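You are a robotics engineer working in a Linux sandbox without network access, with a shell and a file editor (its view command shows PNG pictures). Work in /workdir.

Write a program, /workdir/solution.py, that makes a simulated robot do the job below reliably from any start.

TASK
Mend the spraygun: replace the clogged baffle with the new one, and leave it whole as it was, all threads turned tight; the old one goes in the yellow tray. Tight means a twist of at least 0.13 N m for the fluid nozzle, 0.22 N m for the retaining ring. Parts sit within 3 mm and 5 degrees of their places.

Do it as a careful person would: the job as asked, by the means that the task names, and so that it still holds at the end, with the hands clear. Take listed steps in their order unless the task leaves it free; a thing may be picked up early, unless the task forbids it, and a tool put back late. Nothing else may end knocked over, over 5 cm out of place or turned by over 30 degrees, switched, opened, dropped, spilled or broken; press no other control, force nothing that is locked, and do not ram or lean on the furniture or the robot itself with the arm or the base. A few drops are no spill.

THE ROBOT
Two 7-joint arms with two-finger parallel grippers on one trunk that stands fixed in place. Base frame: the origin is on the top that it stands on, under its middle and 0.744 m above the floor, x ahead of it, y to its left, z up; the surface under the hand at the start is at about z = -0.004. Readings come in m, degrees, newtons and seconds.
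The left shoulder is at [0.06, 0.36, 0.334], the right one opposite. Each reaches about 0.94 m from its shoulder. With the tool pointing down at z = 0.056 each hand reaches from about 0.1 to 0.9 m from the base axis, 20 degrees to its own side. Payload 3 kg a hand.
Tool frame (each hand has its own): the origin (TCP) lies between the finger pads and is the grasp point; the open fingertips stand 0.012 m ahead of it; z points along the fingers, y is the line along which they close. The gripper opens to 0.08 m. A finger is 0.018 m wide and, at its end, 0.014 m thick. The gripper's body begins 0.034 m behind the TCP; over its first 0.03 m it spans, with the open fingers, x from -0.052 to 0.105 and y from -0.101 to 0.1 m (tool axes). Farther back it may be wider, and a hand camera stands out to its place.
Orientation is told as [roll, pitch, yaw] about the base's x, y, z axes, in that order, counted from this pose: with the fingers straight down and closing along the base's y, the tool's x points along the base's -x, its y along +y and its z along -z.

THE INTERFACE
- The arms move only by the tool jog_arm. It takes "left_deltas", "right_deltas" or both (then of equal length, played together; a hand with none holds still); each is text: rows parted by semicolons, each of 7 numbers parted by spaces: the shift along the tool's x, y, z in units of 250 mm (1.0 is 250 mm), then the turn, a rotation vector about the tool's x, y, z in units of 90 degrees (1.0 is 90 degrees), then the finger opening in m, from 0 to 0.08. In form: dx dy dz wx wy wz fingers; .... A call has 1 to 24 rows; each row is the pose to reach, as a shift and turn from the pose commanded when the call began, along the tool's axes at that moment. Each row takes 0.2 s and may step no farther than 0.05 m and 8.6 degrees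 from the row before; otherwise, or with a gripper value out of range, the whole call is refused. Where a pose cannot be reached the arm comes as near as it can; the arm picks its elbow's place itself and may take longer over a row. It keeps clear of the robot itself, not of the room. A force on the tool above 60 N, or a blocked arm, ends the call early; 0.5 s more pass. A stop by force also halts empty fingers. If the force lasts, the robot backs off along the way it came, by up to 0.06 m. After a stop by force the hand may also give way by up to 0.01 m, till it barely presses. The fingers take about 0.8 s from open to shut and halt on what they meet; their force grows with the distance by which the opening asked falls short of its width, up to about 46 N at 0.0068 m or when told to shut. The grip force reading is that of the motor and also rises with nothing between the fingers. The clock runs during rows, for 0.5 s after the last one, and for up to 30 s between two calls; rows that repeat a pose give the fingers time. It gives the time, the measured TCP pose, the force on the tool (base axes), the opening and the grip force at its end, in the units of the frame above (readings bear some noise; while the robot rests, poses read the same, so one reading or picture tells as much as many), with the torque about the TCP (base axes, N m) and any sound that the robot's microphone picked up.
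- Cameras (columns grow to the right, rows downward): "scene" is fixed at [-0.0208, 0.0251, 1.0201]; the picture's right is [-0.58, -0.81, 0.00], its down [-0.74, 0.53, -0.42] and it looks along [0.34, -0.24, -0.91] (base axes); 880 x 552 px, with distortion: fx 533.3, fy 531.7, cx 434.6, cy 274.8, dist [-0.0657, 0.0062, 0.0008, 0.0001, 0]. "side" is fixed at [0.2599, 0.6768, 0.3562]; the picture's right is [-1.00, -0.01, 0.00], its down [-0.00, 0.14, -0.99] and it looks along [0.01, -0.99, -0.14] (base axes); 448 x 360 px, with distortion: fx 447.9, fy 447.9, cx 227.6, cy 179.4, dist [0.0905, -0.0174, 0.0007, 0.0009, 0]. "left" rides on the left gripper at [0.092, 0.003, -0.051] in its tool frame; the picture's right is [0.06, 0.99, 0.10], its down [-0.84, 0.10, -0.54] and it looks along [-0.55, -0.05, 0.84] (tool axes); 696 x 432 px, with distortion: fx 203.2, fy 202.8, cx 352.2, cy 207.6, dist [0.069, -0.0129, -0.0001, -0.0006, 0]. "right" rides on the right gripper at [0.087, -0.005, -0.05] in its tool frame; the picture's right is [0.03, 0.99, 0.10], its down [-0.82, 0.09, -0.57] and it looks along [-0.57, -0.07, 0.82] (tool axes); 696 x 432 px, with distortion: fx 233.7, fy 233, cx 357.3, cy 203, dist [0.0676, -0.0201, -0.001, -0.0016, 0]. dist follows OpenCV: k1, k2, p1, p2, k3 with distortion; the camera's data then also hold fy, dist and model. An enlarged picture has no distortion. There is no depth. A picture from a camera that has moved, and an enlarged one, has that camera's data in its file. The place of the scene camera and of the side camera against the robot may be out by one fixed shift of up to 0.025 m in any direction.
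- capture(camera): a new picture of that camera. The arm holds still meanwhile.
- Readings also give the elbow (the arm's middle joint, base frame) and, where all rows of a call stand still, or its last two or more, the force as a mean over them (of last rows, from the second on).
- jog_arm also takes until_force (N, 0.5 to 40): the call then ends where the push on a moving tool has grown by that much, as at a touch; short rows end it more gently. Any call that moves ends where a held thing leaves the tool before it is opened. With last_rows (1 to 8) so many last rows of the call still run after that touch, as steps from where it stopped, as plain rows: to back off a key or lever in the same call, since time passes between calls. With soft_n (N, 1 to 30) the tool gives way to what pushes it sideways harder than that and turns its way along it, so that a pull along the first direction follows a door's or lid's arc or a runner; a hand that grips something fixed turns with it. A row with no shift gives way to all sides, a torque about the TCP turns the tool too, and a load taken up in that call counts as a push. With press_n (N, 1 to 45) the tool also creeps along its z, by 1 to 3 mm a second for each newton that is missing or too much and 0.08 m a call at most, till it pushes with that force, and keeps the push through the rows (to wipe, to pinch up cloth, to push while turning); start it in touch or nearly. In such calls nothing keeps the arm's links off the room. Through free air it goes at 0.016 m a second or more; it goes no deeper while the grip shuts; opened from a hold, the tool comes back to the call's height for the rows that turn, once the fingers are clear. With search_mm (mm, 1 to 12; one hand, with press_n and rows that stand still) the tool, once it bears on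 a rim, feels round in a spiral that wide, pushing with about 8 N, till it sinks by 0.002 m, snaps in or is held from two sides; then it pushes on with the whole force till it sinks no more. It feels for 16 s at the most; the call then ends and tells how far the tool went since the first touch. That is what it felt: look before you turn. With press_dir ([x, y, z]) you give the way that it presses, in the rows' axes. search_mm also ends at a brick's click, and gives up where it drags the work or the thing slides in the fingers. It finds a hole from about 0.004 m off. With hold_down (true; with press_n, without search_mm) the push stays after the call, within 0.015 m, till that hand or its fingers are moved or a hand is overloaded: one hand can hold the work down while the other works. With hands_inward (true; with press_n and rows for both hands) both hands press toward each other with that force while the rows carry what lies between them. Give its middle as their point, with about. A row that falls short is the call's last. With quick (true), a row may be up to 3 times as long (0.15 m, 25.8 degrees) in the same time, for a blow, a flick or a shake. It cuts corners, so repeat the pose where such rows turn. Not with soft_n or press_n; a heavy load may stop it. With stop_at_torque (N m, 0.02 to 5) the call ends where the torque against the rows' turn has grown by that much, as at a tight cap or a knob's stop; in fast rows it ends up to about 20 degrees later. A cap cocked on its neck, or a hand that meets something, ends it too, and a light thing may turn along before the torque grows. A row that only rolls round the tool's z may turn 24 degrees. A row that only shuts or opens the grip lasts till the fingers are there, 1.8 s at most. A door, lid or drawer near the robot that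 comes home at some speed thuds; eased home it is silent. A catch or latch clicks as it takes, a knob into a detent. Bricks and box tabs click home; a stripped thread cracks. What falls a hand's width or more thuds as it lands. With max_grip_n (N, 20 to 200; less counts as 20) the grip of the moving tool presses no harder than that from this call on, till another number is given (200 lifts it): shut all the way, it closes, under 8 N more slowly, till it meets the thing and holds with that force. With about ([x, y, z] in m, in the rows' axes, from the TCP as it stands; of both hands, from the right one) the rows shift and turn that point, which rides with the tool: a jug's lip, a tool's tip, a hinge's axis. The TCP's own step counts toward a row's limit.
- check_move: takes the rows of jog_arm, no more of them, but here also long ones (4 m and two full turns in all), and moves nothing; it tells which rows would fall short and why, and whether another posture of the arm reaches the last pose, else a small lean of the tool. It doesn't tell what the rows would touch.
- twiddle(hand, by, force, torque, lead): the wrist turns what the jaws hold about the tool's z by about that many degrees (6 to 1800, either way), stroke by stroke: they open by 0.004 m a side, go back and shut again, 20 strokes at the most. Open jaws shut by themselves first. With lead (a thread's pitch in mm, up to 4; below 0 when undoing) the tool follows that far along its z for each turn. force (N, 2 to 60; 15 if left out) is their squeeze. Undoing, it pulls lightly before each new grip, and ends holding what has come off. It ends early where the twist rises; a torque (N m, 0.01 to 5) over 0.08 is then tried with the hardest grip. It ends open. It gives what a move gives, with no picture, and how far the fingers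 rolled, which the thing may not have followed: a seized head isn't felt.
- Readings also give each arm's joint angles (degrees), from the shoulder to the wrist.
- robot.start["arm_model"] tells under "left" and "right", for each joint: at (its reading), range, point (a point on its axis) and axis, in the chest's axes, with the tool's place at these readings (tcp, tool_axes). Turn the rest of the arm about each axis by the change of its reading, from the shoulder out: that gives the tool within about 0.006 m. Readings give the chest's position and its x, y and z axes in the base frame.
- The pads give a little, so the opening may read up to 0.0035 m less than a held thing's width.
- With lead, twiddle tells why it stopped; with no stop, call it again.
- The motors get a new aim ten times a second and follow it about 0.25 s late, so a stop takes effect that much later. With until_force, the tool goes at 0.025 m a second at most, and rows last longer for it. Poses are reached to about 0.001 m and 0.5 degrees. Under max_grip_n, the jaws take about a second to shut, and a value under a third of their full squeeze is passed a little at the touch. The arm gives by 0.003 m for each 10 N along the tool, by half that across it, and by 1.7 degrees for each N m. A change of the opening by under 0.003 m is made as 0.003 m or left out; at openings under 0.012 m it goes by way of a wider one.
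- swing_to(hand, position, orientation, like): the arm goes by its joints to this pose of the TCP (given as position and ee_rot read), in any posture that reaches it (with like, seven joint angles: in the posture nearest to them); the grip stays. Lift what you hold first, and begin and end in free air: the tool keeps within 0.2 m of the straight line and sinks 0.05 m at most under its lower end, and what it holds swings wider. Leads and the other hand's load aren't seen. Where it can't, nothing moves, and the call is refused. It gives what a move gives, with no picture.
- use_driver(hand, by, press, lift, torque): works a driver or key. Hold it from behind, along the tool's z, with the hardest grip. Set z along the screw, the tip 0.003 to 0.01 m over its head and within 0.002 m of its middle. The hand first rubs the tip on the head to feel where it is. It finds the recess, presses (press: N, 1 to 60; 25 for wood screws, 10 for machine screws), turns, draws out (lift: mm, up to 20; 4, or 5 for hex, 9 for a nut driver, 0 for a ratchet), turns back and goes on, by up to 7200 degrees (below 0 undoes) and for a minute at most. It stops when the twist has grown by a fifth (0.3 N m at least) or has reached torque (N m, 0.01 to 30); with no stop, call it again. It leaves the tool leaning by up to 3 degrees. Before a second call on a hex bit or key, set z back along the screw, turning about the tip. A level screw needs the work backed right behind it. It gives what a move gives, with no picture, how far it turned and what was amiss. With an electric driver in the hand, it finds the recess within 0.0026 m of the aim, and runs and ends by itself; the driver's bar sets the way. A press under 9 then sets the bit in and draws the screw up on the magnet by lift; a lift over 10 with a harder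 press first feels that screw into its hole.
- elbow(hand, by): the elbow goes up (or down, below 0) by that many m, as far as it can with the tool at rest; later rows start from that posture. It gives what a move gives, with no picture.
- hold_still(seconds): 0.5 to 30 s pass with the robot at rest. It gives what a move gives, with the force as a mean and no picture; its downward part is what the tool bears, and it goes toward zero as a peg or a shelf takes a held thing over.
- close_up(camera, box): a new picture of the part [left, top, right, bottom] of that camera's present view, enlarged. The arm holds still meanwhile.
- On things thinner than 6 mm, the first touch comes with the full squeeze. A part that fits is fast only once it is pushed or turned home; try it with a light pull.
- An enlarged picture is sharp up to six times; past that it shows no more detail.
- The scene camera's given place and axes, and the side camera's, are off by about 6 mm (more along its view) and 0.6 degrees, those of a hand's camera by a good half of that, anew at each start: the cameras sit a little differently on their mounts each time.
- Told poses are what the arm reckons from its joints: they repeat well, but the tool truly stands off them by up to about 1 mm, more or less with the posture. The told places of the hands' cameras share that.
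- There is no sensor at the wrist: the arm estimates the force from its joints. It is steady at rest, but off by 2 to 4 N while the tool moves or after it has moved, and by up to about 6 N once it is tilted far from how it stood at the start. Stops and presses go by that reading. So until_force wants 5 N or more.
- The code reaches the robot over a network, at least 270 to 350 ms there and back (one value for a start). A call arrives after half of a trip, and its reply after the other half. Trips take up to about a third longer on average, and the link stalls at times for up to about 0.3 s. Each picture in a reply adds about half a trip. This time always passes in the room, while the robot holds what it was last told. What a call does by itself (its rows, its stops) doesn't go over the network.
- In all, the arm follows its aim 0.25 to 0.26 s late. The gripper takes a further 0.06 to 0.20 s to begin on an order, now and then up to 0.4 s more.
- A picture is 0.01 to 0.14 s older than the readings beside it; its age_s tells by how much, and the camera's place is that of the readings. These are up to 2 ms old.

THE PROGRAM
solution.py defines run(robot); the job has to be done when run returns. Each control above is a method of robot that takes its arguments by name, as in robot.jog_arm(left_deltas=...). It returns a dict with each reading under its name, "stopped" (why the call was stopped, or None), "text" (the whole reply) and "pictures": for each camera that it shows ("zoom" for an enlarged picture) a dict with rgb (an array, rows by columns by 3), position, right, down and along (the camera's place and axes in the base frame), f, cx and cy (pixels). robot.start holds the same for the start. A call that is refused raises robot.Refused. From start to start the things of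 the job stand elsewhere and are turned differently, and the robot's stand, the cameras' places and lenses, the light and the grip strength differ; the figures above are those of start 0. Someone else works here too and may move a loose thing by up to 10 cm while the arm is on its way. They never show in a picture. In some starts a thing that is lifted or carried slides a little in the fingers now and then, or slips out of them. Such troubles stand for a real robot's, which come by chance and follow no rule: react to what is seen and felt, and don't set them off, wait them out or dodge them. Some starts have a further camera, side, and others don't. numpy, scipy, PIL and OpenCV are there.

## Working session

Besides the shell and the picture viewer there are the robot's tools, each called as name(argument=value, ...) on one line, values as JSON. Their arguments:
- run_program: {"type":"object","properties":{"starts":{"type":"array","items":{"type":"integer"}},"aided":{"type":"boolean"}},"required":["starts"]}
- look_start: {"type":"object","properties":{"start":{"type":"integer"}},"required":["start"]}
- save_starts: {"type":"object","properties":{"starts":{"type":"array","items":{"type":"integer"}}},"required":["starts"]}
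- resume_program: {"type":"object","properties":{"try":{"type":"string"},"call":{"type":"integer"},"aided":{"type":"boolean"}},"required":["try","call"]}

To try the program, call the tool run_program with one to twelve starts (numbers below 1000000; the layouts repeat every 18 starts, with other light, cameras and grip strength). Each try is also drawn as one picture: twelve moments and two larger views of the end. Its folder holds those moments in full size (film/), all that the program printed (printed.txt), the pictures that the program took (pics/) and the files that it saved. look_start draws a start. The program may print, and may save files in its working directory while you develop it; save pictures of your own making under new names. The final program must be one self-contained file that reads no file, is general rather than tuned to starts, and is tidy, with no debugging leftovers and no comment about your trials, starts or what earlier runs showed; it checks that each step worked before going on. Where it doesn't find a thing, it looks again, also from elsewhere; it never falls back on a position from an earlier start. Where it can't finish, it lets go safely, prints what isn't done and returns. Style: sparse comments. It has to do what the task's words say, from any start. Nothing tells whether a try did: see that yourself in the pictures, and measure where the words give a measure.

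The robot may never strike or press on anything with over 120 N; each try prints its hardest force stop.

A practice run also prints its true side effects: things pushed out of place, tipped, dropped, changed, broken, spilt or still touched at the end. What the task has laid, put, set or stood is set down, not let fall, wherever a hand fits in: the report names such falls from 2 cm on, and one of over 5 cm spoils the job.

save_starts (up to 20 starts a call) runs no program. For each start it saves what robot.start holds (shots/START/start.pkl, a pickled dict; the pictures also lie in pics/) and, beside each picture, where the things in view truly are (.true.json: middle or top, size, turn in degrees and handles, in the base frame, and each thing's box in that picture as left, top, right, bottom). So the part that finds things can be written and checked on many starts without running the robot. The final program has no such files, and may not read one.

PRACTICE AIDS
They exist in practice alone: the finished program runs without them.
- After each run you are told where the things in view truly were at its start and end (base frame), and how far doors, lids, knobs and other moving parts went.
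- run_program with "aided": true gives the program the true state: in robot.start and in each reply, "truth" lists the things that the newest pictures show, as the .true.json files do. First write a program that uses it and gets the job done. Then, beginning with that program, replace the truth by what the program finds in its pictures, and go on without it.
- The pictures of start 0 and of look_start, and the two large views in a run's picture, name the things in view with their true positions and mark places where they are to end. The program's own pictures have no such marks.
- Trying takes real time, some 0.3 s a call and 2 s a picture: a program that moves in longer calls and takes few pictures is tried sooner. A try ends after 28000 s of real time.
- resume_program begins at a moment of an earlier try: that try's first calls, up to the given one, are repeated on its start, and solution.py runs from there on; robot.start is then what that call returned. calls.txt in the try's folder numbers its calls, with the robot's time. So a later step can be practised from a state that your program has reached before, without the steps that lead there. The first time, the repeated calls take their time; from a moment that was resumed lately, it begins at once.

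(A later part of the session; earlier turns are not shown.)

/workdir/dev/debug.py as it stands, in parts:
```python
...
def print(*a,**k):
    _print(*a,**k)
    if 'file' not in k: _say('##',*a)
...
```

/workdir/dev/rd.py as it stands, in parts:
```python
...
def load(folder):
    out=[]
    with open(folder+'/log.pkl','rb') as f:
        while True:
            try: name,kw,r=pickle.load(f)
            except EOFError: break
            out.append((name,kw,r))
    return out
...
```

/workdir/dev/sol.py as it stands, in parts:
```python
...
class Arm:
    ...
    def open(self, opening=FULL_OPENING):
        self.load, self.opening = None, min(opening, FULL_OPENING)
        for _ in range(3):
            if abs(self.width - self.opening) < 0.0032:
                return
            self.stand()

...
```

```bash
cd /workdir && cat dev/build.py dev/debug.py dev/logger.py dev/rd.py dev/ed.py; ls dev runs shots
```

```text
import glob,sys
src=''.join(open(f).read() for f in sorted(glob.glob('/workdir/dev/src/*.py'))).rstrip()+'\n'
open('/workdir/dev/sol.py','w').write(src)
if len(sys.argv)>1:
    extra='' if sys.argv[1]=='final' else '\n\n'+open('/workdir/dev/logger.py').read()+''.join('\n\n'+open(f).read() for f in sys.argv[1:] if f!='log')
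    open('/workdir/solution.py','w').write(src+extra)
print(len(src.splitlines()),'lines')
import time as _time, os as _os
np.set_printoptions(precision=1,suppress=True,linewidth=200)
_os.makedirs('fit',exist_ok=True)
_dbg=open('debug.txt','w'); _R=[None]
def _say(*a): print('[%d]'%_R[0].n,*a,file=_dbg,flush=True)
_print=print
def print(*a,**k):
    _print(*a,**k)
    if 'file' not in k: _say('##',*a)
_spot=spot
def spot(view,guesses,colour,within,normal,give,twists,screens=()):
    t=_time.process_time(); r=_spot(view,guesses,colour,within,normal,give,twists,screens); b=r.body
    name={id(RING_SHAPE):'ring',id(CAP_SHAPE):'cap',id(NOZZLE_SHAPE):'nozzle',id(BAFFLE_SHAPE):'baffle',id(BLOCK_SHAPE):'block'}.get(id(b.shape),'head')
    import sys; who=sys._getframe(1).f_code.co_name
    _say(who,name,'sup %.2f'%r.support,'o',b.origin*1000,'d',(b.origin-guesses[0].origin)*1000,'lean %.1f yaw %.1f s %.3f rng %.2f n %d t %.1f'%(upright_tilt(b) if 'hand' in who else b.lean,b.yaw,b.scale,view.range_to(b.middle),len(guesses),_time.process_time()-t))
    e=r.edges; im=np.clip(e.view.rgb,0,255).astype(np.uint8)[...,::-1]; k=400/im.shape[0]
    im=cv2.resize(im,(400,400),interpolation=cv2.INTER_CUBIC); uv,n=e.of_body(b,screens)
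    if len(uv):
        for p,q in zip((uv+.5)*k-.5,e.across(uv,n,np.linspace(-1,1,5)).max(1)): cv2.circle(im,(int(p[0]*16),int(p[1]*16)),8,(0,255,0) if q>.4 else (0,0,255),-1,cv2.LINE_AA,4)
    cv2.putText(im,'%.2f'%r.support,(3,395),0,0.6,(255,0,255),2)
    cv2.imwrite('fit/%04d_%s_%s.jpg'%(_R[0].n,name,who.split('_')[-1]),im)
    _R[0].note('spot',name=name,who=who,support=r.support,body=(b.origin,b.axes,b.scale),cam=(view.origin,view.axes,view.grey),guess=(guesses[0].origin,guesses[0].axes))
    return r
def _trace(cls,name,fmt):
    f=getattr(cls,name)
    def g(self,*a,**k):
        t=_time.process_time(); r=f(self,*a,**k)
        m=fmt(self,a,k,r)
        if m is not None: _say(name,*m,*(['t %.1f'%(_time.process_time()-t)] if _time.process_time()-t>1 else []))
        return r
    setattr(cls,name,g)
_P=lambda p:np.r_[p[:3]*1000,p[3:]]
_trace(Arm,'twiddle',lambda s,a,k,r:(s.side,k,r,s.point*1000,'w %.1f'%(s.width*1000)))
_trace(Arm,'shut',lambda s,a,k,r:(s.side,'w %.1f'%(r*1000),s.read('grip_force'),s.point*1000))
_trace(Arm,'feel',lambda s,a,k,r:(s.side,'TOUCH',(s.point-a[0][:3])*1000,s.read('force')) if r else None)
_trace(Job,'lower',lambda s,a,k,r:(type(a[1]).__name__,r,'off',(a[0].point-a[2][:3])*1000,_P(a[2])))
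_trace(Job,'reach_for',lambda s,a,k,r:(a[0].name,r[0].side,_P(r[1][-1]),r[0].read('joint angles')))
_trace(Eyes,'measure_head',lambda s,a,k,r:(a[0].side,len(a[1]),r and (r.origin*1000,round(r.yaw,1),round(r.scale,3)),_P(a[0].camera.correction)))
_trace(Eyes,'take_stock',lambda s,a,k,r:('table %.1f gun %.1f'%(s.bench.table*1000,s.bench.gun.yaw),_P(s.cameras[0].correction),'easel',[(e.centre*1000,round(bearing(e.axes[:,0]))) for e in s.bench.easel[1:]]))
_trace(Bench,'find_tray',lambda s,a,k,r:(r,r and (s.tray.centre*1000,round(bearing(s.tray.axes[:,0])))))
_trace(Hands,'travel',lambda s,a,k,r:None if r else ('FAILED',a[0].side,_P(s.failures[-1][1]),_R[0].last['text'][:200] if 'short' in _R[0].last['text'] else 'model'))
_trace(Arm,'can_follow',lambda s,a,k,r:None if r else (s.side,_P(a[0][-1]),len(a[0]),_R[0].last['text'].split('(',1)[-1][:80]))
_trace(Job,'carry',lambda s,a,k,r:(type(r.place).__name__,round(r.cost),_P(r.way[-1])))
def run(robot):
    _R[0]=_Logged(robot); _run(_R[0]); _say('cpu',_time.process_time())
import pickle as _pickle, traceback as _tb
_CAP=800
class _Logged:
    def __init__(s,robot):
        s._r=robot; s.start=robot.start; s.Refused=robot.Refused; s.n=0; s.f=open('log.pkl','wb'); s._put('start',{},robot.start)
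    def _put(s,name,kw,r):
        if isinstance(r,dict):
            r=dict(r); r['pictures']={c:{**p,'rgb':cv2.imencode('.png',p['rgb'])[1]} for c,p in r.get('pictures',{}).items()}
        _pickle.dump((name,kw,r),s.f); s.f.flush()
    def note(s,tag,**kw): s._put('note',kw,tag)
    def __getattr__(s,name):
        def call(**kw):
            s.n+=1
            if s.n>_CAP or __import__('time').process_time()>400: raise RuntimeError('debug cap')
            try: r=getattr(s._r,name)(**kw)
            except s.Refused as e:
                s._put(name,kw,'REFUSED '+str(e)); print('REFUSED',name,e); raise
            s._put(name,kw,r); s.last=r; return r
        return call
_run=globals().get('run')
def run(robot):
    _run(_Logged(robot))
import pickle,glob,cv2,numpy as np,sys
sys.path.insert(0,'/workdir/dev')
def load(folder):
    out=[]
    with open(folder+'/log.pkl','rb') as f:
        while True:
            try: name,kw,r=pickle.load(f)
            except EOFError: break
            out.append((name,kw,r))
    return out
def dec(r):
    r=dict(r); r['pictures']={c:{**p,'rgb':cv2.imdecode(p['rgb'],1) if p['rgb'].ndim<3 else p['rgb']} for c,p in r.get('pictures',{}).items()}
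    return r
def folders(pat): return sorted(glob.glob('/workdir/runs/'+pat),key=lambda s:int(s.split('start')[-1]))
COL=folders('019_*')+folders('020_*')+folders('021_*')
def tagged(log):
    """(tag, kw, readings, reply) for each picture call"""
    rd={}; tag=None; tk={}; out=[]
    for name,kw,r in log:
        if name=='note': tag,tk=r,kw; continue
        if isinstance(r,dict):
            rd.update({k:v for k,v in r.items() if k.startswith(('left_','right_'))})
            if name in('capture','close_up'): out.append((tag,tk,dict(rd),kw,r))
    return out
def truth(log):
    T={}
    for name,kw,r in log:
        if isinstance(r,dict):
            for t in r.get('truth',[]) or []: T.setdefault(t['name'],t)
    return T
class FakeRobot:
    class Refused(Exception): pass
    def __init__(s,log): s.start=dec(log[0][2])
def draw(edges,body=None,screens=(),k=2,text=None,pts=None):
    im=np.clip(edges.view.rgb,0,255).astype(np.uint8)[...,::-1]
    im=cv2.resize(im,None,fx=k,fy=k,interpolation=cv2.INTER_CUBIC)
    if body is not None:
        uv,n=edges.of_body(body,screens)
        if len(uv):
            s=edges.across(uv,n,np.linspace(-1,1,5)).max(1)
            for p,q in zip((uv+.5)*k-.5,s): cv2.circle(im,(int(round(p[0]*16)),int(round(p[1]*16))),10,(0,255,0) if q>.4 else (0,0,255),-1,cv2.LINE_AA,4)
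    if text: cv2.putText(im,text,(3,14),0,0.5,(255,0,255),1)
    return im
def sheet(ims,cols,out='/workdir/pics/m.jpg',w=None):
    if w: ims=[cv2.resize(i,(w,int(i.shape[0]*w/i.shape[1])),interpolation=cv2.INTER_AREA) for i in ims]
    H=max(i.shape[0] for i in ims); W=max(i.shape[1] for i in ims)
    ims=[np.pad(i,((0,H-i.shape[0]),(0,W-i.shape[1]),(0,0))) for i in ims]
    while len(ims)%cols: ims.append(np.zeros_like(ims[0]))
    cv2.imwrite(out,np.vstack([np.hstack(ims[i:i+cols]) for i in range(0,len(ims),cols)]))
def vote_map(items,shape,rmax,zlo,zhi,step=0.15,k=4):
    """items: (edges, body, screens)"""
    import sol
    rs=np.arange(0.5,rmax,step); zs=np.arange(zlo,zhi,step); ang=np.radians(np.arange(0,360,10.))
    acc=np.zeros((len(zs),len(rs))); cnt=acc.copy()
    big=sol.Shape(shape.outlines,lumps=shape.lumps); big.section=cv2.erode(big.section.astype(np.uint8),np.ones((7,7)))>0
    for it in items:
        e,b=it[:2]
        eye=b.local(e.view.origin); a=ang+np.arctan2(eye[1],eye[0])
        P=np.stack([rs[None,:,None]*np.cos(a)+0*zs[:,None,None],rs[None,:,None]*np.sin(a)+0*zs[:,None,None],zs[:,None,None]+0*rs[None,:,None]+0*a],-1)
        Tn=np.broadcast_to(np.stack([-np.sin(a),np.cos(a),0*a],-1),P.shape)
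        Pc=P[::5,::5].reshape(-1,3)
        vis=~big.contains(Pc[:,None]+sol.unit(eye-Pc)[:,None]*np.geomspace(1.2,50,16)[:,None]).any(1)
        if len(it)>2:
            W=b.world(Pc); m=W[:,None]+sol.unit(e.view.origin-W)[:,None]*np.geomspace(.001,.06,12)[:,None]
            for sc in it[2]: vis&=sc.distance(m).min(1)>0
        vis=vis.reshape(P[::5,::5].shape[:3]).repeat(5,0).repeat(5,1)[:len(zs),:len(rs)]
        uv,n=e.outline(b.world(P.reshape(-1,3)),Tn.reshape(-1,3)@b.axes.T)
        c=cv2.remap(e.field,uv.reshape(len(zs),-1,2).astype('f4'),None,cv2.INTER_LINEAR).reshape(-1,4)
        s=(c*sol.direction_code(*n.T)).sum(-1).reshape(P.shape[:3])
        acc+=(s*vis).sum(-1); cnt+=vis.sum(-1)
    M=acc/(cnt+2*len(items))
    from scipy import ndimage
    pk=np.argwhere((M==ndimage.maximum_filter(M,7))&(M>0.13))
    for i,j in pk: print('r %.2f z %.2f  %.2f'%(rs[j],zs[i],M[i,j]),end=' | ')
    print()
    im=cv2.applyColorMap(np.clip(M*500,0,255).astype(np.uint8),cv2.COLORMAP_INFERNO)
    im=cv2.resize(im,None,fx=k,fy=k)
    for o in shape.outlines: cv2.polylines(im,[np.int32(((o-[rs[0],zs[0]])/step+.5)*k)],True,(0,255,0),1)
    return im[::-1].copy()

def spots(folder,names=None,limit=3000):
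    """every spot() call of a debug run, with its view"""
    import sol
    out=[]; n=-1; rd={}; f=open(folder+'/log.pkl','rb')
    while n<limit:
        try: name,kw,r=pickle.load(f)
        except EOFError: break
        if name!='note':
            n+=1
            if isinstance(r,dict): rd.update(r)
            if name=='close_up': last,cam=r,kw['camera']
        elif r=='spot' and (names is None or kw['name'] in names):
            v=sol.View.of(dec(last)['pictures']['zoom']).placed(*kw['cam'][:2]); v.grey=kw['cam'][2]
            out.append(dict(kw,n=n,view=v,camera=cam,width=rd.get(cam+'_grip_width'),rd={k:v for k,v in rd.items() if k!='pictures'},folder=folder))
    return out
class F:
    def __init__(s,n):
        import glob; s.p=glob.glob('/workdir/dev/src/%s_*.py'%n)[0]; s.s=open(s.p).read()
    def __enter__(s): return s
    def __exit__(s,t,*a):
        if t is None: open(s.p,'w').write(s.s)
    def rep(s,a,b):
        assert s.s.count(a)==1,(s.s.count(a),a); s.s=s.s.replace(a,b)
    def sub(s,a,b,new):
        assert s.s.count(a)==1,(s.s.count(a),a); i=s.s.index(a); j=s.s.index(b,i+1); s.s=s.s[:i]+new+s.s[j:]
dev:
__pycache__
build.py
cal1.py
cal2.py
checks.py
collect1.py
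collect2.py
debug.py
ed.py
ikfit.py
lib.py
logger.py
mont.py
pr.sh
rd.py
selffit.py
shapefit.py
sol.py
src
src_v1
t_survey.py
tw.py

runs:
002_start0
004_start0
005_start0
006_start0
007_start0
008_start0
009_start0
010_start0
011_start0
012_start0
013_start0
014_start0
015_start0
016_start0
017_start0
019_start36
020_start37
020_start38
020_start39
020_start40
020_start41
020_start42
020_start43
020_start44
020_start45
021_start46
021_start47
021_start48
021_start49
021_start50
021_start51
021_start52
021_start53
022_start39
023_start39
024_start36
024_start38
024_start39
025_start39

shots:
0
1
10
11
12
13
14
15
16
17
18
19
2
20
21
22
23
24
25
26
27
28
29
3
30
31
32
33
34
35
4
5
6
7
8
9
```

```bash
cd /workdir && ls runs/025*/ runs/025*/* | head -60; cat runs/025*/debug.txt runs/025*/*/debug.txt 2>/dev/null | cut -c1-200 | head -150
```

```text
runs/025_start39/calls.txt
runs/025_start39/debug.txt
runs/025_start39/film.png
runs/025_start39/log.pkl
runs/025_start39/printed.txt
runs/025_start39/solution.py

runs/025_start39/:
calls.txt
debug.txt
film
film.png
fit
log.pkl
pics
printed.txt
solution.py

runs/025_start39/film:
00_0s.png
01_19s.png
02_58s.png
03_83s.png
04_103s.png
05_125s.png
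06_259s.png
07_320s.png
08_479s.png
09_595s.png
10_885s.png
11_1066s.png

runs/025_start39/fit:
0015_head_head.jpg
0016_head_scene.jpg
0024_head_head.jpg
0027_head_head.jpg
0030_head_head.jpg
0033_head_head.jpg
0040_head_head.jpg
0043_head_head.jpg
0046_head_head.jpg
0049_head_head.jpg
0057_head_scene.jpg
0061_block_loose.jpg
0062_block_loose.jpg
0066_baffle_loose.jpg
0071_baffle_loose.jpg
0075_ring_gun.jpg
0080_ring_gun.jpg
0087_ring_hand.jpg
0091_ring_hand.jpg
0099_ring_loose.jpg
0102_cap_gun.jpg
0107_cap_gun.jpg
0113_cap_hand.jpg
0120_cap_loose.jpg
0129_cap_loose.jpg
0130_cap_loose.jpg
0135_cap_loose.jpg
[15] sight_head head sup 0.59 o [262.   25.7 144.4] d [-1.8 -5.8  0.5] lean 0.0 yaw 87.3 s 1.000 rng 0.58 n 72 t 1.7
[16] align_scene head sup 0.58 o [266.   28.1 145.3] d [4.  2.4 1. ] lean 0.0 yaw 86.3 s 1.000 rng 0.94 n 1 t 0.2
[24] sight_head head sup 0.60 o [259.1  17.  141.1] d [-3.1 -8.8 -2.8] lean 0.0 yaw 88.1 s 1.000 rng 0.20 n 72 t 1.6
[27] sight_head head sup 0.61 o [258.9  15.7 139.9] d [-2.6 -0.1 -4. ] lean 0.0 yaw 88.5 s 1.000 rng 0.14 n 72 t 1.5
[30] sight_head head sup 0.62 o [258.   17.2 139.6] d [-2.  -1.9 -4.2] lean 0.0 yaw 87.7 s 1.000 rng 0.14 n 72 t 1.5
[33] sight_head head sup 0.64 o [256.5  16.  139.7] d [ 2.2 -1.7 -4.1] lean 0.0 yaw 88.5 s 1.000 rng 0.14 n 72 t 1.5
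[33] measure_head left 2 (array([257.7,  16. , 137.9]), np.float64(87.9), np.float64(1.015)) [-1.  -0.4  9.4 -0.1 -0.   0.1] t 6.9
[40] sight_head head sup 0.57 o [258.1  15.4 140.9] d [ -3.8 -10.2  -2.9] lean 0.0 yaw 87.6 s 1.000 rng 0.19 n 72 t 1.6
[43] sight_head head sup 0.61 o [257.6  15.1 139.7] d [ 2.1  0.1 -4.1] lean 0.0 yaw 88.2 s 1.000 rng 0.14 n 72 t 1.4
[46] sight_head head sup 0.63 o [258.1  15.4 139.3] d [-0.7  3.6 -4.6] lean 0.0 yaw 88.4 s 1.000 rng 0.14 n 72 t 1.4
[49] sight_head head sup 0.62 o [257.9  16.  139.7] d [-3.5 -1.2 -4.2] lean 0.0 yaw 87.8 s 1.000 rng 0.14 n 72 t 1.3
[49] measure_head right 2 (array([257.8,  15.5, 138.1]), np.float64(88.1), np.float64(1.014)) [ 0.6  2.1  8.8  0.4  0.2 -0.1] t 6.5
[57] align_scene head sup 0.59 o [264.1  25.1 138. ] d [ 6.3  9.4 -0. ] lean 0.0 yaw 86.7 s 1.014 rng 0.95 n 1 t 0.2
[60] find_tray True (array([ 256. , -328. ,   11.1]), 96) t 1.2
[61] sight_loose block sup 0.32 o [ 278.7 -259.4   13.3] d [-1.3  2.6 -0. ] lean 0.8 yaw 4.4 s 1.014 rng 0.89 n 12 t 0.2
[62] sight_loose block sup 0.64 o [374.9 177.7  13.3] d [ 6.9  7.7 -0. ] lean 1.6 yaw 87.8 s 1.014 rng 1.12 n 12 t 0.2
[62] take_stock table -0.9 gun -92.0 [15.6  2.2  0.   0.   0.   0. ] easel [(array([588.1, -38.8,  87.3]), -107)] t 22.6
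[62] ## done: find the gun
[65] find_tray True (array([ 256. , -328. ,   11.1]), 96) t 1.1
[66] sight_loose baffle sup 0.70 o [  75.5 -153.7   -0.9] d [-0.5  0.3  0. ] lean 0.7 yaw -5.3 s 1.014 rng 1.08 n 27 t 0.3
[71] sight_loose baffle sup 0.68 o [  77.2 -153.8   -0.8] d [ 1.7 -0.1  0.1] lean 0.4 yaw -4.9 s 1.014 rng 0.14 n 27 t 0.4
[71] ## done: find the new baffle
[71] travel FAILED left [ 269.2   58.7  264.9 -105.   -20. ] model
[75] sight_on_gun ring sup 0.62 o [257.2  15.9 130.2] d [-0.5 -0.1 -0.7] lean 0.3 yaw 83.7 s 1.014 rng 0.19 n 9 t 0.4
[79] reach_for retaining ring left [ 257.4   15.9  153.3 -105.     0. ] [ 36.1 -19.   24.9 153.5  11.2  44.6 -53.5]
[80] sight_on_gun ring sup 0.60 o [257.7  16.1 131. ] d [-0.   0.   0.2] lean 0.5 yaw 88.7 s 1.014 rng 0.16 n 9 t 0.4
[84] twiddle left {'by': -1800, 'force': 60, 'lead': -1.25} (691.0, '') [257.9  16.  156.7] w 58.8
[85] twiddle left {'by': -1800, 'force': 60, 'lead': -1.25} (360.0, 'it has come off its thread and is still held') [257.9  16.4 163.1] w 38.7
[87] look_in_hand ring sup 0.58 o [ 0.4  0.1 23.8] d [0.3 0.1 0.4] lean -0.1 yaw 74.8 s 1.014 rng 0.10 n 21 t 0.4
[89] carry OnTable 0 [405.8 291.4  23.  -60.   -0.1]
[91] look_in_hand ring sup 0.54 o [ 0.5 -0.2 23.1] d [ 0.1 -0.3 -0.7] lean -0.1 yaw 74.7 s 1.014 rng 0.10 n 21 t 0.4
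[96] feel left TOUCH [ 0.1 -0.1  8.7] [-0.4 -1.6 -0.2]
[96] lower OnTable True off [ 0.1 -0.1  0.7] [406.1 291.5  22.3 -60.   -0.1]
[99] sight_loose ring sup 0.59 o [406.  290.8  -0.1] d [ 0.3 -0.8  0.8] lean 0.0 yaw -2.1 s 1.014 rng 0.14 n 26 t 0.5
[99] ## done: take the retaining ring off
[102] sight_on_gun cap sup 0.68 o [257.3  16.  148.9] d [-0.4 -0.   0.5] lean 0.5 yaw 87.6 s 1.014 rng 0.19 n 20 t 0.5
[106] reach_for air cap left [ 257.3   15.6  167.2 -105.    10. ] [ 57.7 -13.4   5.1 148.2  -7.2  52.7 -37.6]
[107] sight_on_gun cap sup 0.65 o [257.7  16.  148.7] d [-0.  -0.   0.3] lean 0.4 yaw 87.4 s 1.014 rng 0.14 n 20 t 0.6
[111] shut left w 24.3 31.0 [257.3  15.9 166.8]
[113] look_in_hand cap sup 0.62 o [-3.5 -0.1 19.1] d [-0.5 -0.1  1. ] lean 10.1 yaw -13.2 s 1.014 rng 0.10 n 21 t 0.6
[115] ## the air cap slipped out of the fingers; trying again
[120] sight_loose cap sup 0.00 o [359.9  48.   13.3] d [-5.3 -1.  14.2] lean 95.0 yaw -3.2 s 1.014 rng 0.20 n 96 t 1.3
[128] find_tray True (array([ 256. , -328. ,   11.1]), 96) t 1.2
[129] sight_loose cap sup 0.33 o [337.9 223.9  13.2] d [-14.1  -6.1  14.1] lean 94.9 yaw -150.8 s 1.014 rng 1.12 n 96 t 1.1
[130] sight_loose cap sup 0.59 o [340.2 237.1  13. ] d [-7.8 11.1 14. ] lean 94.2 yaw 36.4 s 1.014 rng 0.56 n 96 t 1.3
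[135] sight_loose cap sup 0.62 o [340.2 238.3  13.9] d [-8.7 13.6 14.8] lean 95.6 yaw 36.2 s 1.014 rng 0.14 n 96 t 1.3
[135] ## done: take the air cap off
[138] sight_on_gun nozzle sup 0.55 o [257.5  16.2 139.5] d [-0.3  0.7 -0.2] lean 2.7 yaw 88.4 s 1.014 rng 0.14 n 9 t 0.2
[142] reach_for fluid nozzle right [257.8  15.3 163.7 105.    0. ] [ 50.9 -12.4  11.5 149.    3.8  43.4 -45.6]
[143] sight_on_gun nozzle sup 0.54 o [257.4  16.2 139.7] d [-0.3  0.7 -0. ] lean 2.8 yaw 88.4 s 1.014 rng 0.15 n 9 t 0.2
[147] twiddle right {'by': -1800, 'force': 60, 'lead': -1.0} (860.0, '') [258.1  15.8 165.6] w 26.1
[148] twiddle right {'by': -1800, 'force': 60, 'lead': -1.0} (360.0, 'it has come off its thread and is still held') [257.6  15.6 172.3] w 16.2
[150] look_in_hand nozzle sup 0.45 o [-2.4 -0.1 26.7] d [-2.2 -0.1  2.8] lean -0.4 yaw -71.7 s 1.014 rng 0.10 n 21 t 0.2
[153] carry InRest 0 [375.5 175.2  31.3 105.   -0.4]
[154] sight_loose block sup 0.42 o [372.8 175.6  13.2] d [-2.  -2.1 -0.1] lean 1.7 yaw 85.1 s 1.014 rng 0.15 n 12 t 0.2
[155] look_in_hand nozzle sup 0.47 o [-1.  -1.  25.8] d [ 1.4 -0.9 -0.9] lean 1.1 yaw -71.5 s 1.014 rng 0.10 n 21 t 0.2
[159] feel right TOUCH [0.5 0.8 6.2] [-0.7 -0.5  0.9]
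[159] lower InRest True off [ 0.5  0.8 -0.8] [372.1 174.9  30.3 105.    1.1]
[162] sight_loose nozzle sup 0.57 o [371.9 175.9   4.4] d [ 13.7  -0.6 -18.3] lean 0.5 yaw -0.1 s 1.014 rng 0.15 n 25 t 0.3
[162] ## done: take the fluid nozzle out
[165] sight_on_gun baffle sup 0.70 o [257.7  15.4 137.7] d [-0.1 -0.  -0.4] lean 0.9 yaw 103.1 s 1.014 rng 0.14 n 11 t 0.2
[173] reach_for clogged baffle left [ 258.3   16.8  153.4 -120.   -26. ] [ 64.6 -18.7 -10.7 160.3  39.   33.4 -98.1] t 4.0
[174] sight_on_gun baffle sup 0.67 o [257.7  16.1 137.3] d [-0.   0.  -0.7] lean 0.2 yaw 103.0 s 1.014 rng 0.13 n 11 t 0.2
[178] shut left w 24.0 22.9 [257.9  17.2 153. ]
[180] look_in_hand baffle sup 0.68 o [ 9.5  0.5 12. ] d [ 3.4  0.5 -2.6] lean -29.1 yaw -48.1 s 1.014 rng 0.09 n 21 t 0.2
[182] carry InTray 74 [ 253.9 -329.3   18.3 -135.   -29.1]
[183] find_tray True (array([ 244. , -318. ,   11.1]), 4)
[184] look_in_hand baffle sup 0.63 o [ 7.3  2.  16.2] d [-2.1  1.5  4.2] lean -37.0 yaw -49.3 s 1.014 rng 0.10 n 21 t 0.2
[188] feel left TOUCH [1.  0.2 7.9] [ 0.5 -1.1  1.2]
[188] lower InTray True off [ 1.   0.2 -0.1] [ 257.3 -323.8   20.6 -135.   -37. ]
[193] sight_loose baffle sup 0.68 o [ 255.2 -326.8    3.1] d [-1.7  1.   0. ] lean 0.2 yaw -2.6 s 1.014 rng 0.19 n 27 t 0.3
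[193] ## done: put the clogged baffle in the tray
[193] travel FAILED left [ 100.3 -160.    70.2 -195.   -20. ] model
[196] sight_loose baffle sup 0.69 o [  76.7 -153.8   -0.7] d [-0.5 -0.   0.2] lean 0.5 yaw -5.2 s 1.014 rng 0.19 n 27 t 0.4
[196] travel FAILED left [  76.5 -152.8   15.6 -255.    20. ] model
[199] reach_for new baffle left [  76.5 -154.2   14.7 -120.    10. ] [ 68.1  25.8  21.1 125.4 -22.3  41.2 -13.9] t 2.1
[200] sight_loose baffle sup 0.78 o [  76.8 -154.3   -0.9] d [ 0.1 -0.6  0. ] lean 1.0 yaw 24.8 s 1.014 rng 0.15 n 27 t 0.4
[204] shut left w 24.0 23.2 [  76.5 -155.1   15.1]
[206] look_in_hand baffle sup 0.56 o [-3.3 -0.7 17.2] d [-1.3 -0.7  1.5] lean 9.6 yaw 35.5 s 1.014 rng 0.10 n 21 t 0.2
[208] carry OnGun 5 [ 258.5   16.2  155.5 -105.     9.6]
[209] look_in_hand baffle sup 0.54 o [-2.6 -0.1 16.1] d [ 0.7  0.6 -1.2] lean 9.7 yaw 35.3 s 1.014 rng 0.10 n 21 t 0.2
[213] feel left TOUCH [ 0.1 -1.  10.3] [ 0.6 -0.8 -1.9]
[215] feel left TOUCH [ 0.5  0.9 11.7] [ 1.  -1.2 -1.9]
[217] feel left TOUCH [-0.4 -0.8  4.3] [ 0.5 -1.4 -0.5]
[217] lower OnGun True off [-0.4 -0.8 -1.5] [ 257.8   15.9  154.3 -105.     9.7]
[220] sight_on_gun baffle sup 0.72 o [257.9  16.  137. ] d [ 0.2 -0.1 -0.9] lean 0.5 yaw 100.0 s 1.014 rng 0.15 n 11 t 0.2
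[220] ## done: fit the new baffle
[223] sight_loose nozzle sup 0.51 o [372.3 174.7   4.3] d [ 15.5  -1.1 -18.3] lean 0.1 yaw 0.0 s 1.014 rng 0.14 n 25 t 0.3
[227] reach_for fluid nozzle left [372.3 174.6  28.3 -75.    0. ] [ 33.3   1.5  -2.6 162.6   0.1  15.9 -44.5]
[228] sight_loose nozzle sup 0.53 o [372.5 174.6   4.4] d [ 15.3  -0.  -18.3] lean 0.3 yaw -0.1 s 1.014 rng 0.14 n 25 t 0.3
[232] shut left w 16.5 31.6 [372.6 174.6  28.4]
[234] look_in_hand nozzle sup 0.51 o [-1.1 -0.  25.6] d [-1.3 -0.   1.6] lean -1.5 yaw 105.1 s 1.014 rng 0.10 n 21 t 0.2
[236] carry OnGun 0 [ 258.2   17.8  167.8 -105.    -1.5]
[237] look_in_hand nozzle sup 0.44 o [-1.4 -0.  25.5] d [-0.3 -0.  -0. ] lean 1.2 yaw 105.1 s 1.014 rng 0.10 n 21 t 0.2
[241] feel left TOUCH [-0.1 -0.8  5.1] [-0.3 -1.3  0.1]
[241] lower OnGun True off [-0.1 -0.8 -0.7] [ 258.    16.9  167.9 -105.     1.2]
[244] sight_on_gun nozzle sup 0.46 o [257.6  15.4 142. ] d [-0.1 -0.6  2.4] lean 2.4 yaw 88.1 s 1.014 rng 0.15 n 9 t 0.2
[246] reach_for fluid nozzle left [ 257.9   16.2  166.1 -105.     0. ] [ 51.2 -17.6   9.2 153.8   3.8  43.6 -47.7]
[247] sight_on_gun nozzle sup 0.46 o [257.7  15.3 142.1] d [ 0.  -0.7  2.6] lean 2.5 yaw 88.2 s 1.014 rng 0.14 n 9 t 0.2
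[254] twiddle left {'by': 900, 'force': 25, 'torque': 0.22, 'lead': 1.0} (900.0, '') [257.9  15.4 163. ] w 27.6
[255] twiddle left {'by': 900, 'force': 25, 'torque': 0.22, 'lead': 1.0} (169.0, 'the twist at the wrist rose to the torque asked for') [258.   16.  161.7] w 27.3
[256] twiddle left {'by': 90, 'force': 25, 'torque': 0.22, 'lead': 1.0} (90.0, '') [258.3  16.6 161.4] w 27.6
[257] twiddle left {'by': 900, 'force': 25, 'torque': 0.22, 'lead': 1.0} (2.0, 'the twist at the wrist rose to the torque asked for') [258.2  16.3 161.2] w 26.7
[260] sight_on_gun nozzle sup 0.42 o [257.1  15.6 139.2] d [-0.6 -0.4 -0.3] lean 2.8 yaw 88.2 s 1.014 rng 0.15 n 9 t 0.3
[260] ## done: fit and tighten the fluid nozzle
[263] sight_loose cap sup 0.56 o [340.1 236.8  12.8] d [-8.6 10.9 13.7] lean 94.0 yaw 36.7 s 1.014 rng 0.14 n 96 t 1.3
[266] reach_for air cap left [ 349.   224.1   16.  -234.7  -26. ] [  25.4    9.5    5.1  150.1  -15.5   45.8 -191. ]
[267] sight_loose cap sup 0.70 o [340.3 238.1  14.3] d [-8.5 13.7 15.2] lean 96.0 yaw 36.3 s 1.014 rng 0.13 n 96 t 1.2
[275] shut left w 24.0 31.9 [348.6 225.7  15.4]
[277] look_in_hand cap sup 0.61 o [-13.3  -0.1   7.7] d [-0.2 -0.1 -1.2] lean 70.2 yaw -82.8 s 1.014 rng 0.09 n 21 t 0.5
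[278] can_follow left [498.1 306.9  19.7  15.   46.2] 5 row 4: joint 2, 7 at its end (1 is at the shoulder); short by 0.024 m and 131.0 
[279] can_follow left [498.1 306.9  19.7  15.   46.2] 5 row 4: joint 2, 7 at its end (1 is at the shoulder); short by 0.022 m and 127.0 
[279] travel FAILED left [498.1 306.9  19.7  15.   46.2] left hand would fall short: row 4, 5, 6, 7, 8 (row 4: joint 2, 7 at its end (1 is at the shoulder); short by 0.022 m and 127.0 degrees; another
[280] can_follow left [501.6 304.1  19.7  90.   46.2] 5 row 4: joint 2, 7 at its end (1 is at the shoulder); short by 0.017 m and 123.0 
[281] can_follow left [501.6 304.1  19.7  90.   46.2] 5 row 4: joint 2, 7 at its end (1 is at the shoulder); short by 0.017 m and 121.0 
[281] travel FAILED left [501.6 304.1  19.7  90.   46.2] left hand would fall short: row 4, 5, 6, 7, 8, 9 (row 4: joint 2, 7 at its end (1 is at the shoulder); short by 0.017 m and 121.0 degrees; anot
[282] can_follow left [372.6  48.2  19.7  75.   46.2] 5 row 4: joint 2, 7 at its end (1 is at the shoulder); short by 0.007 m and 70.0 d
[283] can_follow left [372.6  48.2  19.7  75.   46.2] 5 row 4: joint 2, 7 at its end (1 is at the shoulder); short by 0.007 m and 66.0 d
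[283] travel FAILED left [372.6  48.2  19.7  75.   46.2] left hand would fall short: row 4, 5, 6, 7, 8 (row 4: joint 2, 7 at its end (1 is at the shoulder); short by 0.007 m and 66.0 degrees; another 
[284] can_follow left [499.  305.3  19.7  45.   46.2] 5 row 4: joint 2, 7 at its end (1 is at the shoulder); short by 0.021 m and 116.0 
[285] can_follow left [499.  305.3  19.7  45.   46.2] 5 row 4: joint 2, 7 at its end (1 is at the shoulder); short by 0.021 m and 114.0 
[285] travel FAILED left [499.  305.3  19.7  45.   46.2] left hand would fall short: row 4, 5, 6, 7, 8 (row 4: joint 2, 7 at its end (1 is at the shoulder); short by 0.021 m and 114.0 degrees; another
[288] carry OnTable 547 [ 504.4  310.3   19.7 -135.    46.2]
[290] look_in_hand cap sup 0.69 o [-12.8   0.5   7.7] d [ 0.6  0.6 -0. ] lean 70.1 yaw -82.7 s 1.014 rng 0.09 n 21 t 0.5
[294] feel left TOUCH [-0.1  0.   8.5] [-0.7 -1.1 -0.3]
[294] lower OnTable True off [-0.1  0.   0.5] [ 503.7  310.5   19.3 -135.    46.1]
[297] sight_loose cap sup 0.67 o [500.4 302.6  -0.4] d [-1.3 -5.2  0.5] lean 0.0 yaw 114.9 s 1.014 rng 0.14 n 96 t 1.1
[304] reach_for air cap right [500.2 302.1  17.9  75.  -10. ] [ 50.6  57.3   7.4  69.8  -4.   43.9 -18.3]
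[305] sight_loose cap sup 0.66 o [501.3 303.   -0.4] d [0.9 0.4 0.5] lean 0.3 yaw 114.5 s 1.014 rng 0.14 n 96 t 1.4
[313] shut right w 24.0 30.8 [501.4 301.9  17.9]
[315] look_in_hand cap sup 0.60 o [ 2.   0.3 18.4] d [-0.1  0.3  0.2] lean -10.0 yaw 140.1 s 1.014 rng 0.10 n 21 t 0.6
[317] carry OnGun 7 [257.1  14.4 167.   48.5 -10. ]
[318] look_in_hand cap sup 0.59 o [ 1.9  0.1 17.7] d [-0.1 -0.1 -0.6] lean -9.9 yaw 140.1 s 1.014 rng 0.10 n 21 t 0.6
[322] feel right TOUCH [0.1 0.5 5.1] [-0.1 -1.9  0.7]
[322] lower OnGun True off [ 0.1  0.5 -0.7] [257.1  14.5 166.4  48.5  -9.9]
[325] sight_on_gun cap sup 0.67 o [257.8  15.5 148.1] d [ 0.   0.  -0.5] lean 0.1 yaw 88.2 s 1.014 rng 0.14 n 20 t 0.6
[325] ## done: fit the air cap
[328] sight_loose ring sup 0.53 o [406.3 290.9  -0.2] d [0.2 0.1 0.8] lean 0.1 yaw -2.0 s 1.014 rng 0.14 n 26 t 0.6
[331] reach_for retaining ring right [406.3 290.8  23.  105.    0. ] [ 55.5  51.2   8.7  77.6  -8.8  51.7 -38.5]
[332] sight_loose ring sup 0.54 o [406.1 291.4  -0.2] d [-0.2  0.6  0.7] lean 0.5 yaw -2.3 s 1.014 rng 0.15 n 26 t 0.6
[340] shut right w 38.4 30.1 [405.8 291.5  23.3]
[342] look_in_hand ring sup 0.60 o [ 0.9  0.2 23.1] d [ 0.9  0.2 -0.4] lean -0.4 yaw -72.7 s 1.014 rng 0.10 n 21 t 0.4
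[344] carry OnGun 0 [257.8  16.2 158.8 105.   -0.4]
[345] look_in_hand ring sup 0.59 o [ 0.9 -0.1 23.3] d [ 0.  -0.4  0.2] lean -0.3 yaw -72.7 s 1.014 rng 0.10 n 21 t 0.4
[352] feel right TOUCH [ 0.1 -0.2  4.1] [-0.9 -0.5  1.8]
[352] lower OnGun True off [ 0.1 -0.2 -1.7] [257.4  16.2 159.  105.   -0.3]
[355] sight_on_gun ring sup 0.63 o [257.8  15.3 135. ] d [ 0.  -0.1  4. ] lean 0.4 yaw 87.3 s 1.014 rng 0.16 n 9 t 0.4
[357] reach_for retaining ring right [257.8  15.5 158.2 105.    0. ] [ 49.5 -13.2  13.1 148.5   3.9  44.5 -45.7]
[358] sight_on_gun ring sup 0.63 o [257.8  15.3 135. ] d [ 0.1 -0.2  4. ] lean 0.4 yaw 87.1 s 1.014 rng 0.16 n 9 t 0.4
[365] twiddle right {'by': 900, 'force': 25, 'torque': 0.38, 'lead': 1.25} (900.0, '') [257.6  15.6 152.9] w 58.5
```

```bash
cd /workdir && python3 - <<'E'
import json,glob
for s in (3,):
    f=glob.glob(f'shots/{s}/pics/*scene*.true.json')[0]
    for t in json.load(open(f)): print(t)
E
cat dev/mont.py; python3 dev/mont.py pics/m.jpg 3 660 $(for s in 0 1 2 3 4 5 6 7 8; do ls shots/$s/pics/*scene.png; done)
```

```text
time_s
things
import cv2,sys,numpy as np
# usage: mont.py out cols width files...
out=sys.argv[1]; cols=int(sys.argv[2]); w=int(sys.argv[3]); fs=sys.argv[4:]
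ims=[]
for f in fs:
    im=cv2.imread(f); h=int(im.shape[0]*w/im.shape[1]); im=cv2.resize(im,(w,h),interpolation=cv2.INTER_AREA)
    cv2.putText(im,'/'.join(f.replace('/pics','').split('/')[-2:])[:-4],(3,12),0,0.4,(0,0,255),1); ims.append(im)
H=max(i.shape[0] for i in ims)
ims=[np.pad(i,((0,H-i.shape[0]),(0,0),(0,0))) for i in ims]
while len(ims)%cols: ims.append(np.zeros_like(ims[0]))
cv2.imwrite(out,np.vstack([np.hstack(ims[i:i+cols]) for i in range(0,len(ims),cols)]))
```

View /workdir/pics/m.jpg

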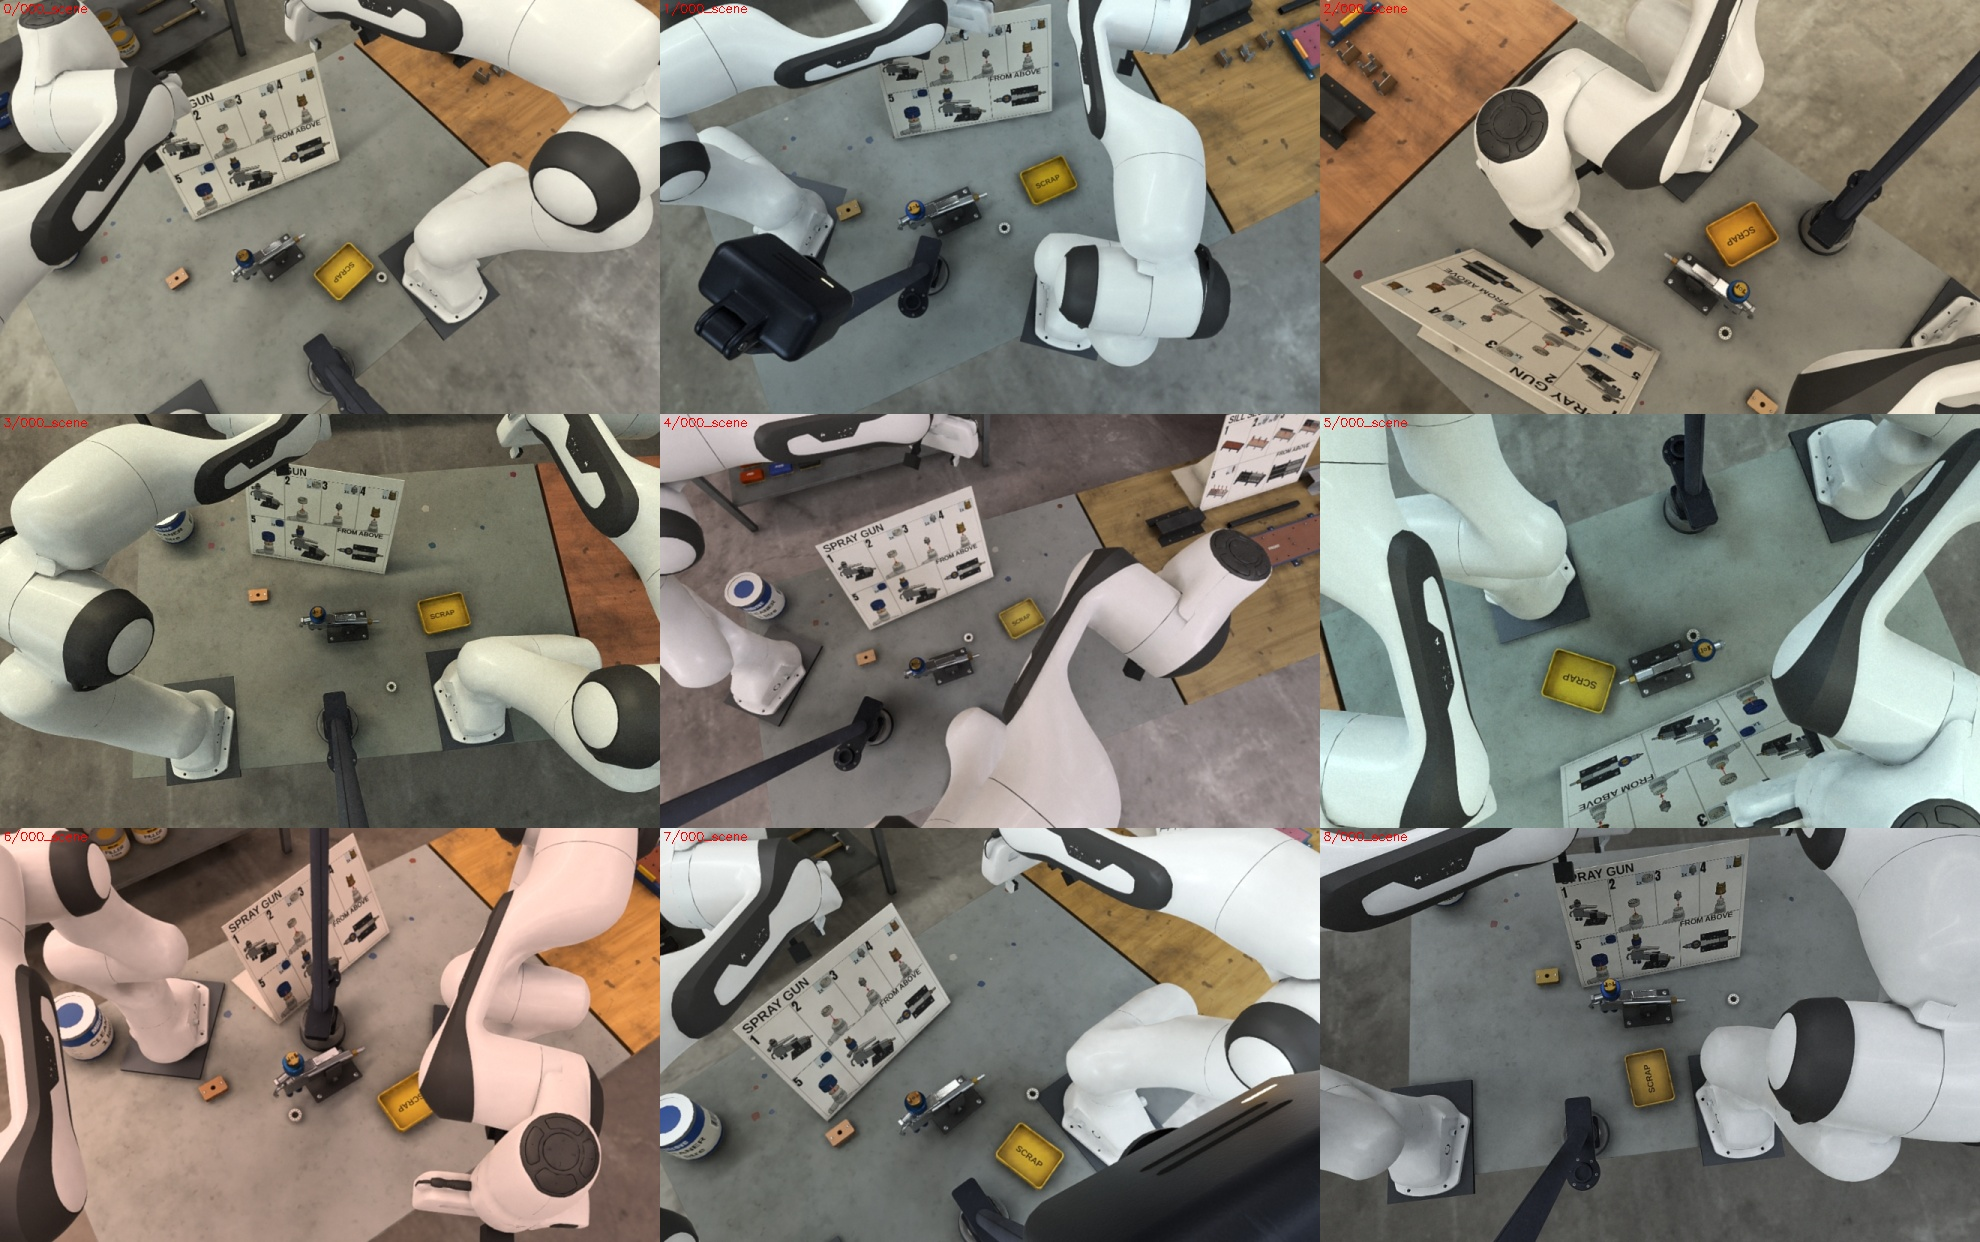

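```bash
cd /workdir && cat dev/t_survey.py dev/collect2.py; python3 - <<'E'
import json,glob
f=glob.glob(f'shots/3/pics/*scene*.true.json')[0]
for t in json.load(open(f))['things']: print(t)
E
```

```text
import sys,time; sys.path.insert(0,'/workdir/dev')
from rd import *; from sol import *
np.set_printoptions(precision=2,suppress=True,linewidth=220)
G=grid(np.arange(.1,.45,.01),np.arange(-.3,.3,.01),[0.])[None]
ims=[]
for f in [c for c in COL if len(sys.argv)<2 or c[-2:] in sys.argv]:
    log=load(f); T=truth(log); tg=tagged(log)
    tz=T['baffle']['foot_top_z'][0]; s=(T['retaining ring']['foot_top_z'][1]-tz)/.154
    views=[]
    for tag,tk,rd,kw,r in tg[:3]:
        v=View.of(dec(r)['pictures'][kw['camera']]); v.grey=np.median(v.sample(G)[0][v.shows(G[0])],0); a=kw['camera']!='scene' and Arm(FakeRobot(log),kw['camera'],rd)
        if a: v=v.without([q.carried(a.point,a.axes) for q in finger_solids(.08)+[Solid.between((-0.02, -0.1, -0.1), (0.02, 0.1, -0.036))]])
        views.append(v)
    B=Bench(); t0=time.time()
    head=Body(B.head.shape,[*T['air cap']['centre'][:2],tz+.137*s],turn(UP*T['air cap']['yaw']),s)
    hp=B.head_places(views)
    print(f[-2:],end=' ')
    sp=[p for h,p,i in hp if i==0 and level_gap(p,head.origin)<.06]
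    if sp: views[0]=views[0].placed(views[0].origin+(head.origin-sp[0])*[1,1,0],views[0].axes)
    B.table,B.scale=tz,s; B.head.body=head
    B.find_gun(head.moved(twist=UP*45),views); print('gun',round(wrap(B.gun.yaw-head.yaw)),end=' '); B.find_gun(head,views)
    t1=time.time(); ok=B.find_tray(views); t2=time.time()
    print('tray',ok and (np.round((B.tray.centre-T['yellow tray']['top'])[:2]*1000),round(wrap(bearing(B.tray.axes[:,0])-T['yellow tray']['yaw'],180))),end=' ')
    B.find_easel(views); t3=time.time(); sc,o,A,w=B.easel_score; L=T['leaflet']
    print('easel %.2f'%sc,np.round((o+A@[0,.23*w,0]-L['centre'])[:2]*1000),round(wrap(bearing(A[:,0])-L['yaw'])),round((w-L['size'][0])*1000),end=' ')
    lp=B.likely_places(B.new,views); t4=time.time()
    print('\n    baffle',[(i,round(float(h),2),round(level_gap(p,T['baffle']['centre'])*1000)) for h,p,i in lp[:4]],end=' ')
    bl=head.origin+head.axes@[-.163,.11,0]
    print('block',[(i,round(float(h),2),round(level_gap(p,bl)*1000)) for h,p,i in B.likely_places(B.block,views)[:3]],len(B.free_spots(views)),np.round(np.diff([t0,t1,t2,t3,t4]),1))
    for v in views:
        im=v.without(MAST+PEDESTALS).rgb[...,::-1]//2+v.rgb[...,::-1]//2
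        P=along_edges([(-0.5, 0, 0), (0.5, 0, 0), (0.5, EASEL_RUN, EASEL_RISE), (-0.5, EASEL_RUN, EASEL_RISE)], 0.03)[0]
        At=turn(UP*L['yaw']); W=L['size'][0]
        for Q,c in((o+P*w@A.T,(0,0,255)),([*L['centre'][:2],tz]+(P-[0,.23,0])*W@At.T,(0,255,0))):
            for q in v.project(Q): cv2.circle(im,tuple(int(x) for x in q),1,c,-1)
        ims.append(im)
sheet(ims[:9],3,w=640)
def run(robot):
    robot=_Logged(robot)
    hands=Hands(robot,Bench()); rng=np.random.default_rng(int(abs(robot.start['left_position'][1])*1e4))
    def swing(arm,pose):
        pose=arm.unwound(np.array(pose)*[1,arm.sign,1,arm.sign,1]); q,miss=arm.chain.solve(pose)
        angles = Rotation.from_matrix(tool_axes(pose) @ FINGERS_DOWN).as_euler("xyz", degrees=True)
        t0=robot.last['time_s'] if hasattr(robot,'__dict__') and 'last' in robot.__dict__ and 'time_s' in robot.last else 0
        try: r=robot.swing_to(hand=arm.side,position=pose[:3].tolist(),orientation=angles.tolist(),like=q.tolist())
        except robot.Refused: return
        arm.aim_point, arm.aim_axes = pose[:3], tool_axes(pose); arm.take_in(r,0)
        print('swing',arm.side,q.round(),arm.read('joint angles'),round(r['time_s']-t0,1))
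    for arm in hands.arms: swing(arm,(0.30,0.68,0.46,8,0))
    for arm in hands.arms:
        swing(arm,(0.38,0.06,0.44,-88,0))
        start=arm.pose
        for k in range(90):
            kind=k%3
            if kind==0: c=np.array([0.06,0.36*arm.sign,0]); a=rng.uniform(-110,20)*arm.sign
            elif kind==1: c=np.array([0.06,-0.36*arm.sign,0]); a=rng.uniform(-10,90)*arm.sign
            else: c=np.zeros(3); a=rng.uniform(-70,70)
            z=rng.choice([0.02,0.02,0.08,0.16,0.25,0.35])
            p1=c+heading(a)*0.3+UP*z; p2=c+heading(a)*0.05+UP*z
            if kind==2 and k%2: p1=np.array([0.3,-arm.sign*rng.uniform(0.05,0.2),z]); p2=p1-X_AXIS*0.45
            yaw=arm.chain.easy_yaw(p1)+rng.uniform(-110,110); tilt=rng.choice([0,0,0,-20,20,35])
            mid=make_pose((0.36,p1[1]*.7,max(z,0.1)),yaw,tilt)
            arm.can_follow([mid,make_pose(p1,yaw,tilt),make_pose(p2,yaw,tilt)])
        arm.move(arm.unwound(np.array([0.44,0.45*arm.sign,0.44,-30*arm.sign,0])))
        print('before',arm.read('joint angles'))
        r=robot.elbow(hand=arm.side,by=0.2); arm.take_in(r,0); print('elbow',arm.read('joint angles'),r['text'][-150:])
        swing(arm,(0.30,0.68,0.46,8,0))
{'name': 'baffle', 'centre': [0.077, -0.154, 0.003], 'size': [0.025, 0.025, 0.01], 'yaw': 100.0, 'tilt': 0, 'foot_top_z': [-0.002, 0.008], 'box': [515, 357, 528, 370]}
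{'name': 'air cap', 'centre': [0.258, 0.016, 0.162], 'size': [0.028, 0.028, 0.031], 'yaw': -92.0, 'tilt': 0, 'foot_top_z': [0.146, 0.177], 'box': [416, 257, 431, 273]}
{'name': 'retaining ring', 'centre': [0.258, 0.016, 0.141], 'size': [0.039, 0.039, 0.024], 'yaw': -92.0, 'tilt': 0, 'foot_top_z': [0.129, 0.153], 'box': [413, 256, 435, 280]}
{'name': 'yellow tray', 'top': [0.257, -0.326, 0.002], 'size': [0.121, 0.089], 'yaw': -84.0}
{'name': 'leaflet', 'centre': [0.534, -0.023, 0.121], 'size': [0.389, 0.178, 0.246], 'yaw': -106.0, 'tilt': 0, 'foot_top_z': [-0.002, 0.244], 'box': [327, 67, 540, 214]}
```

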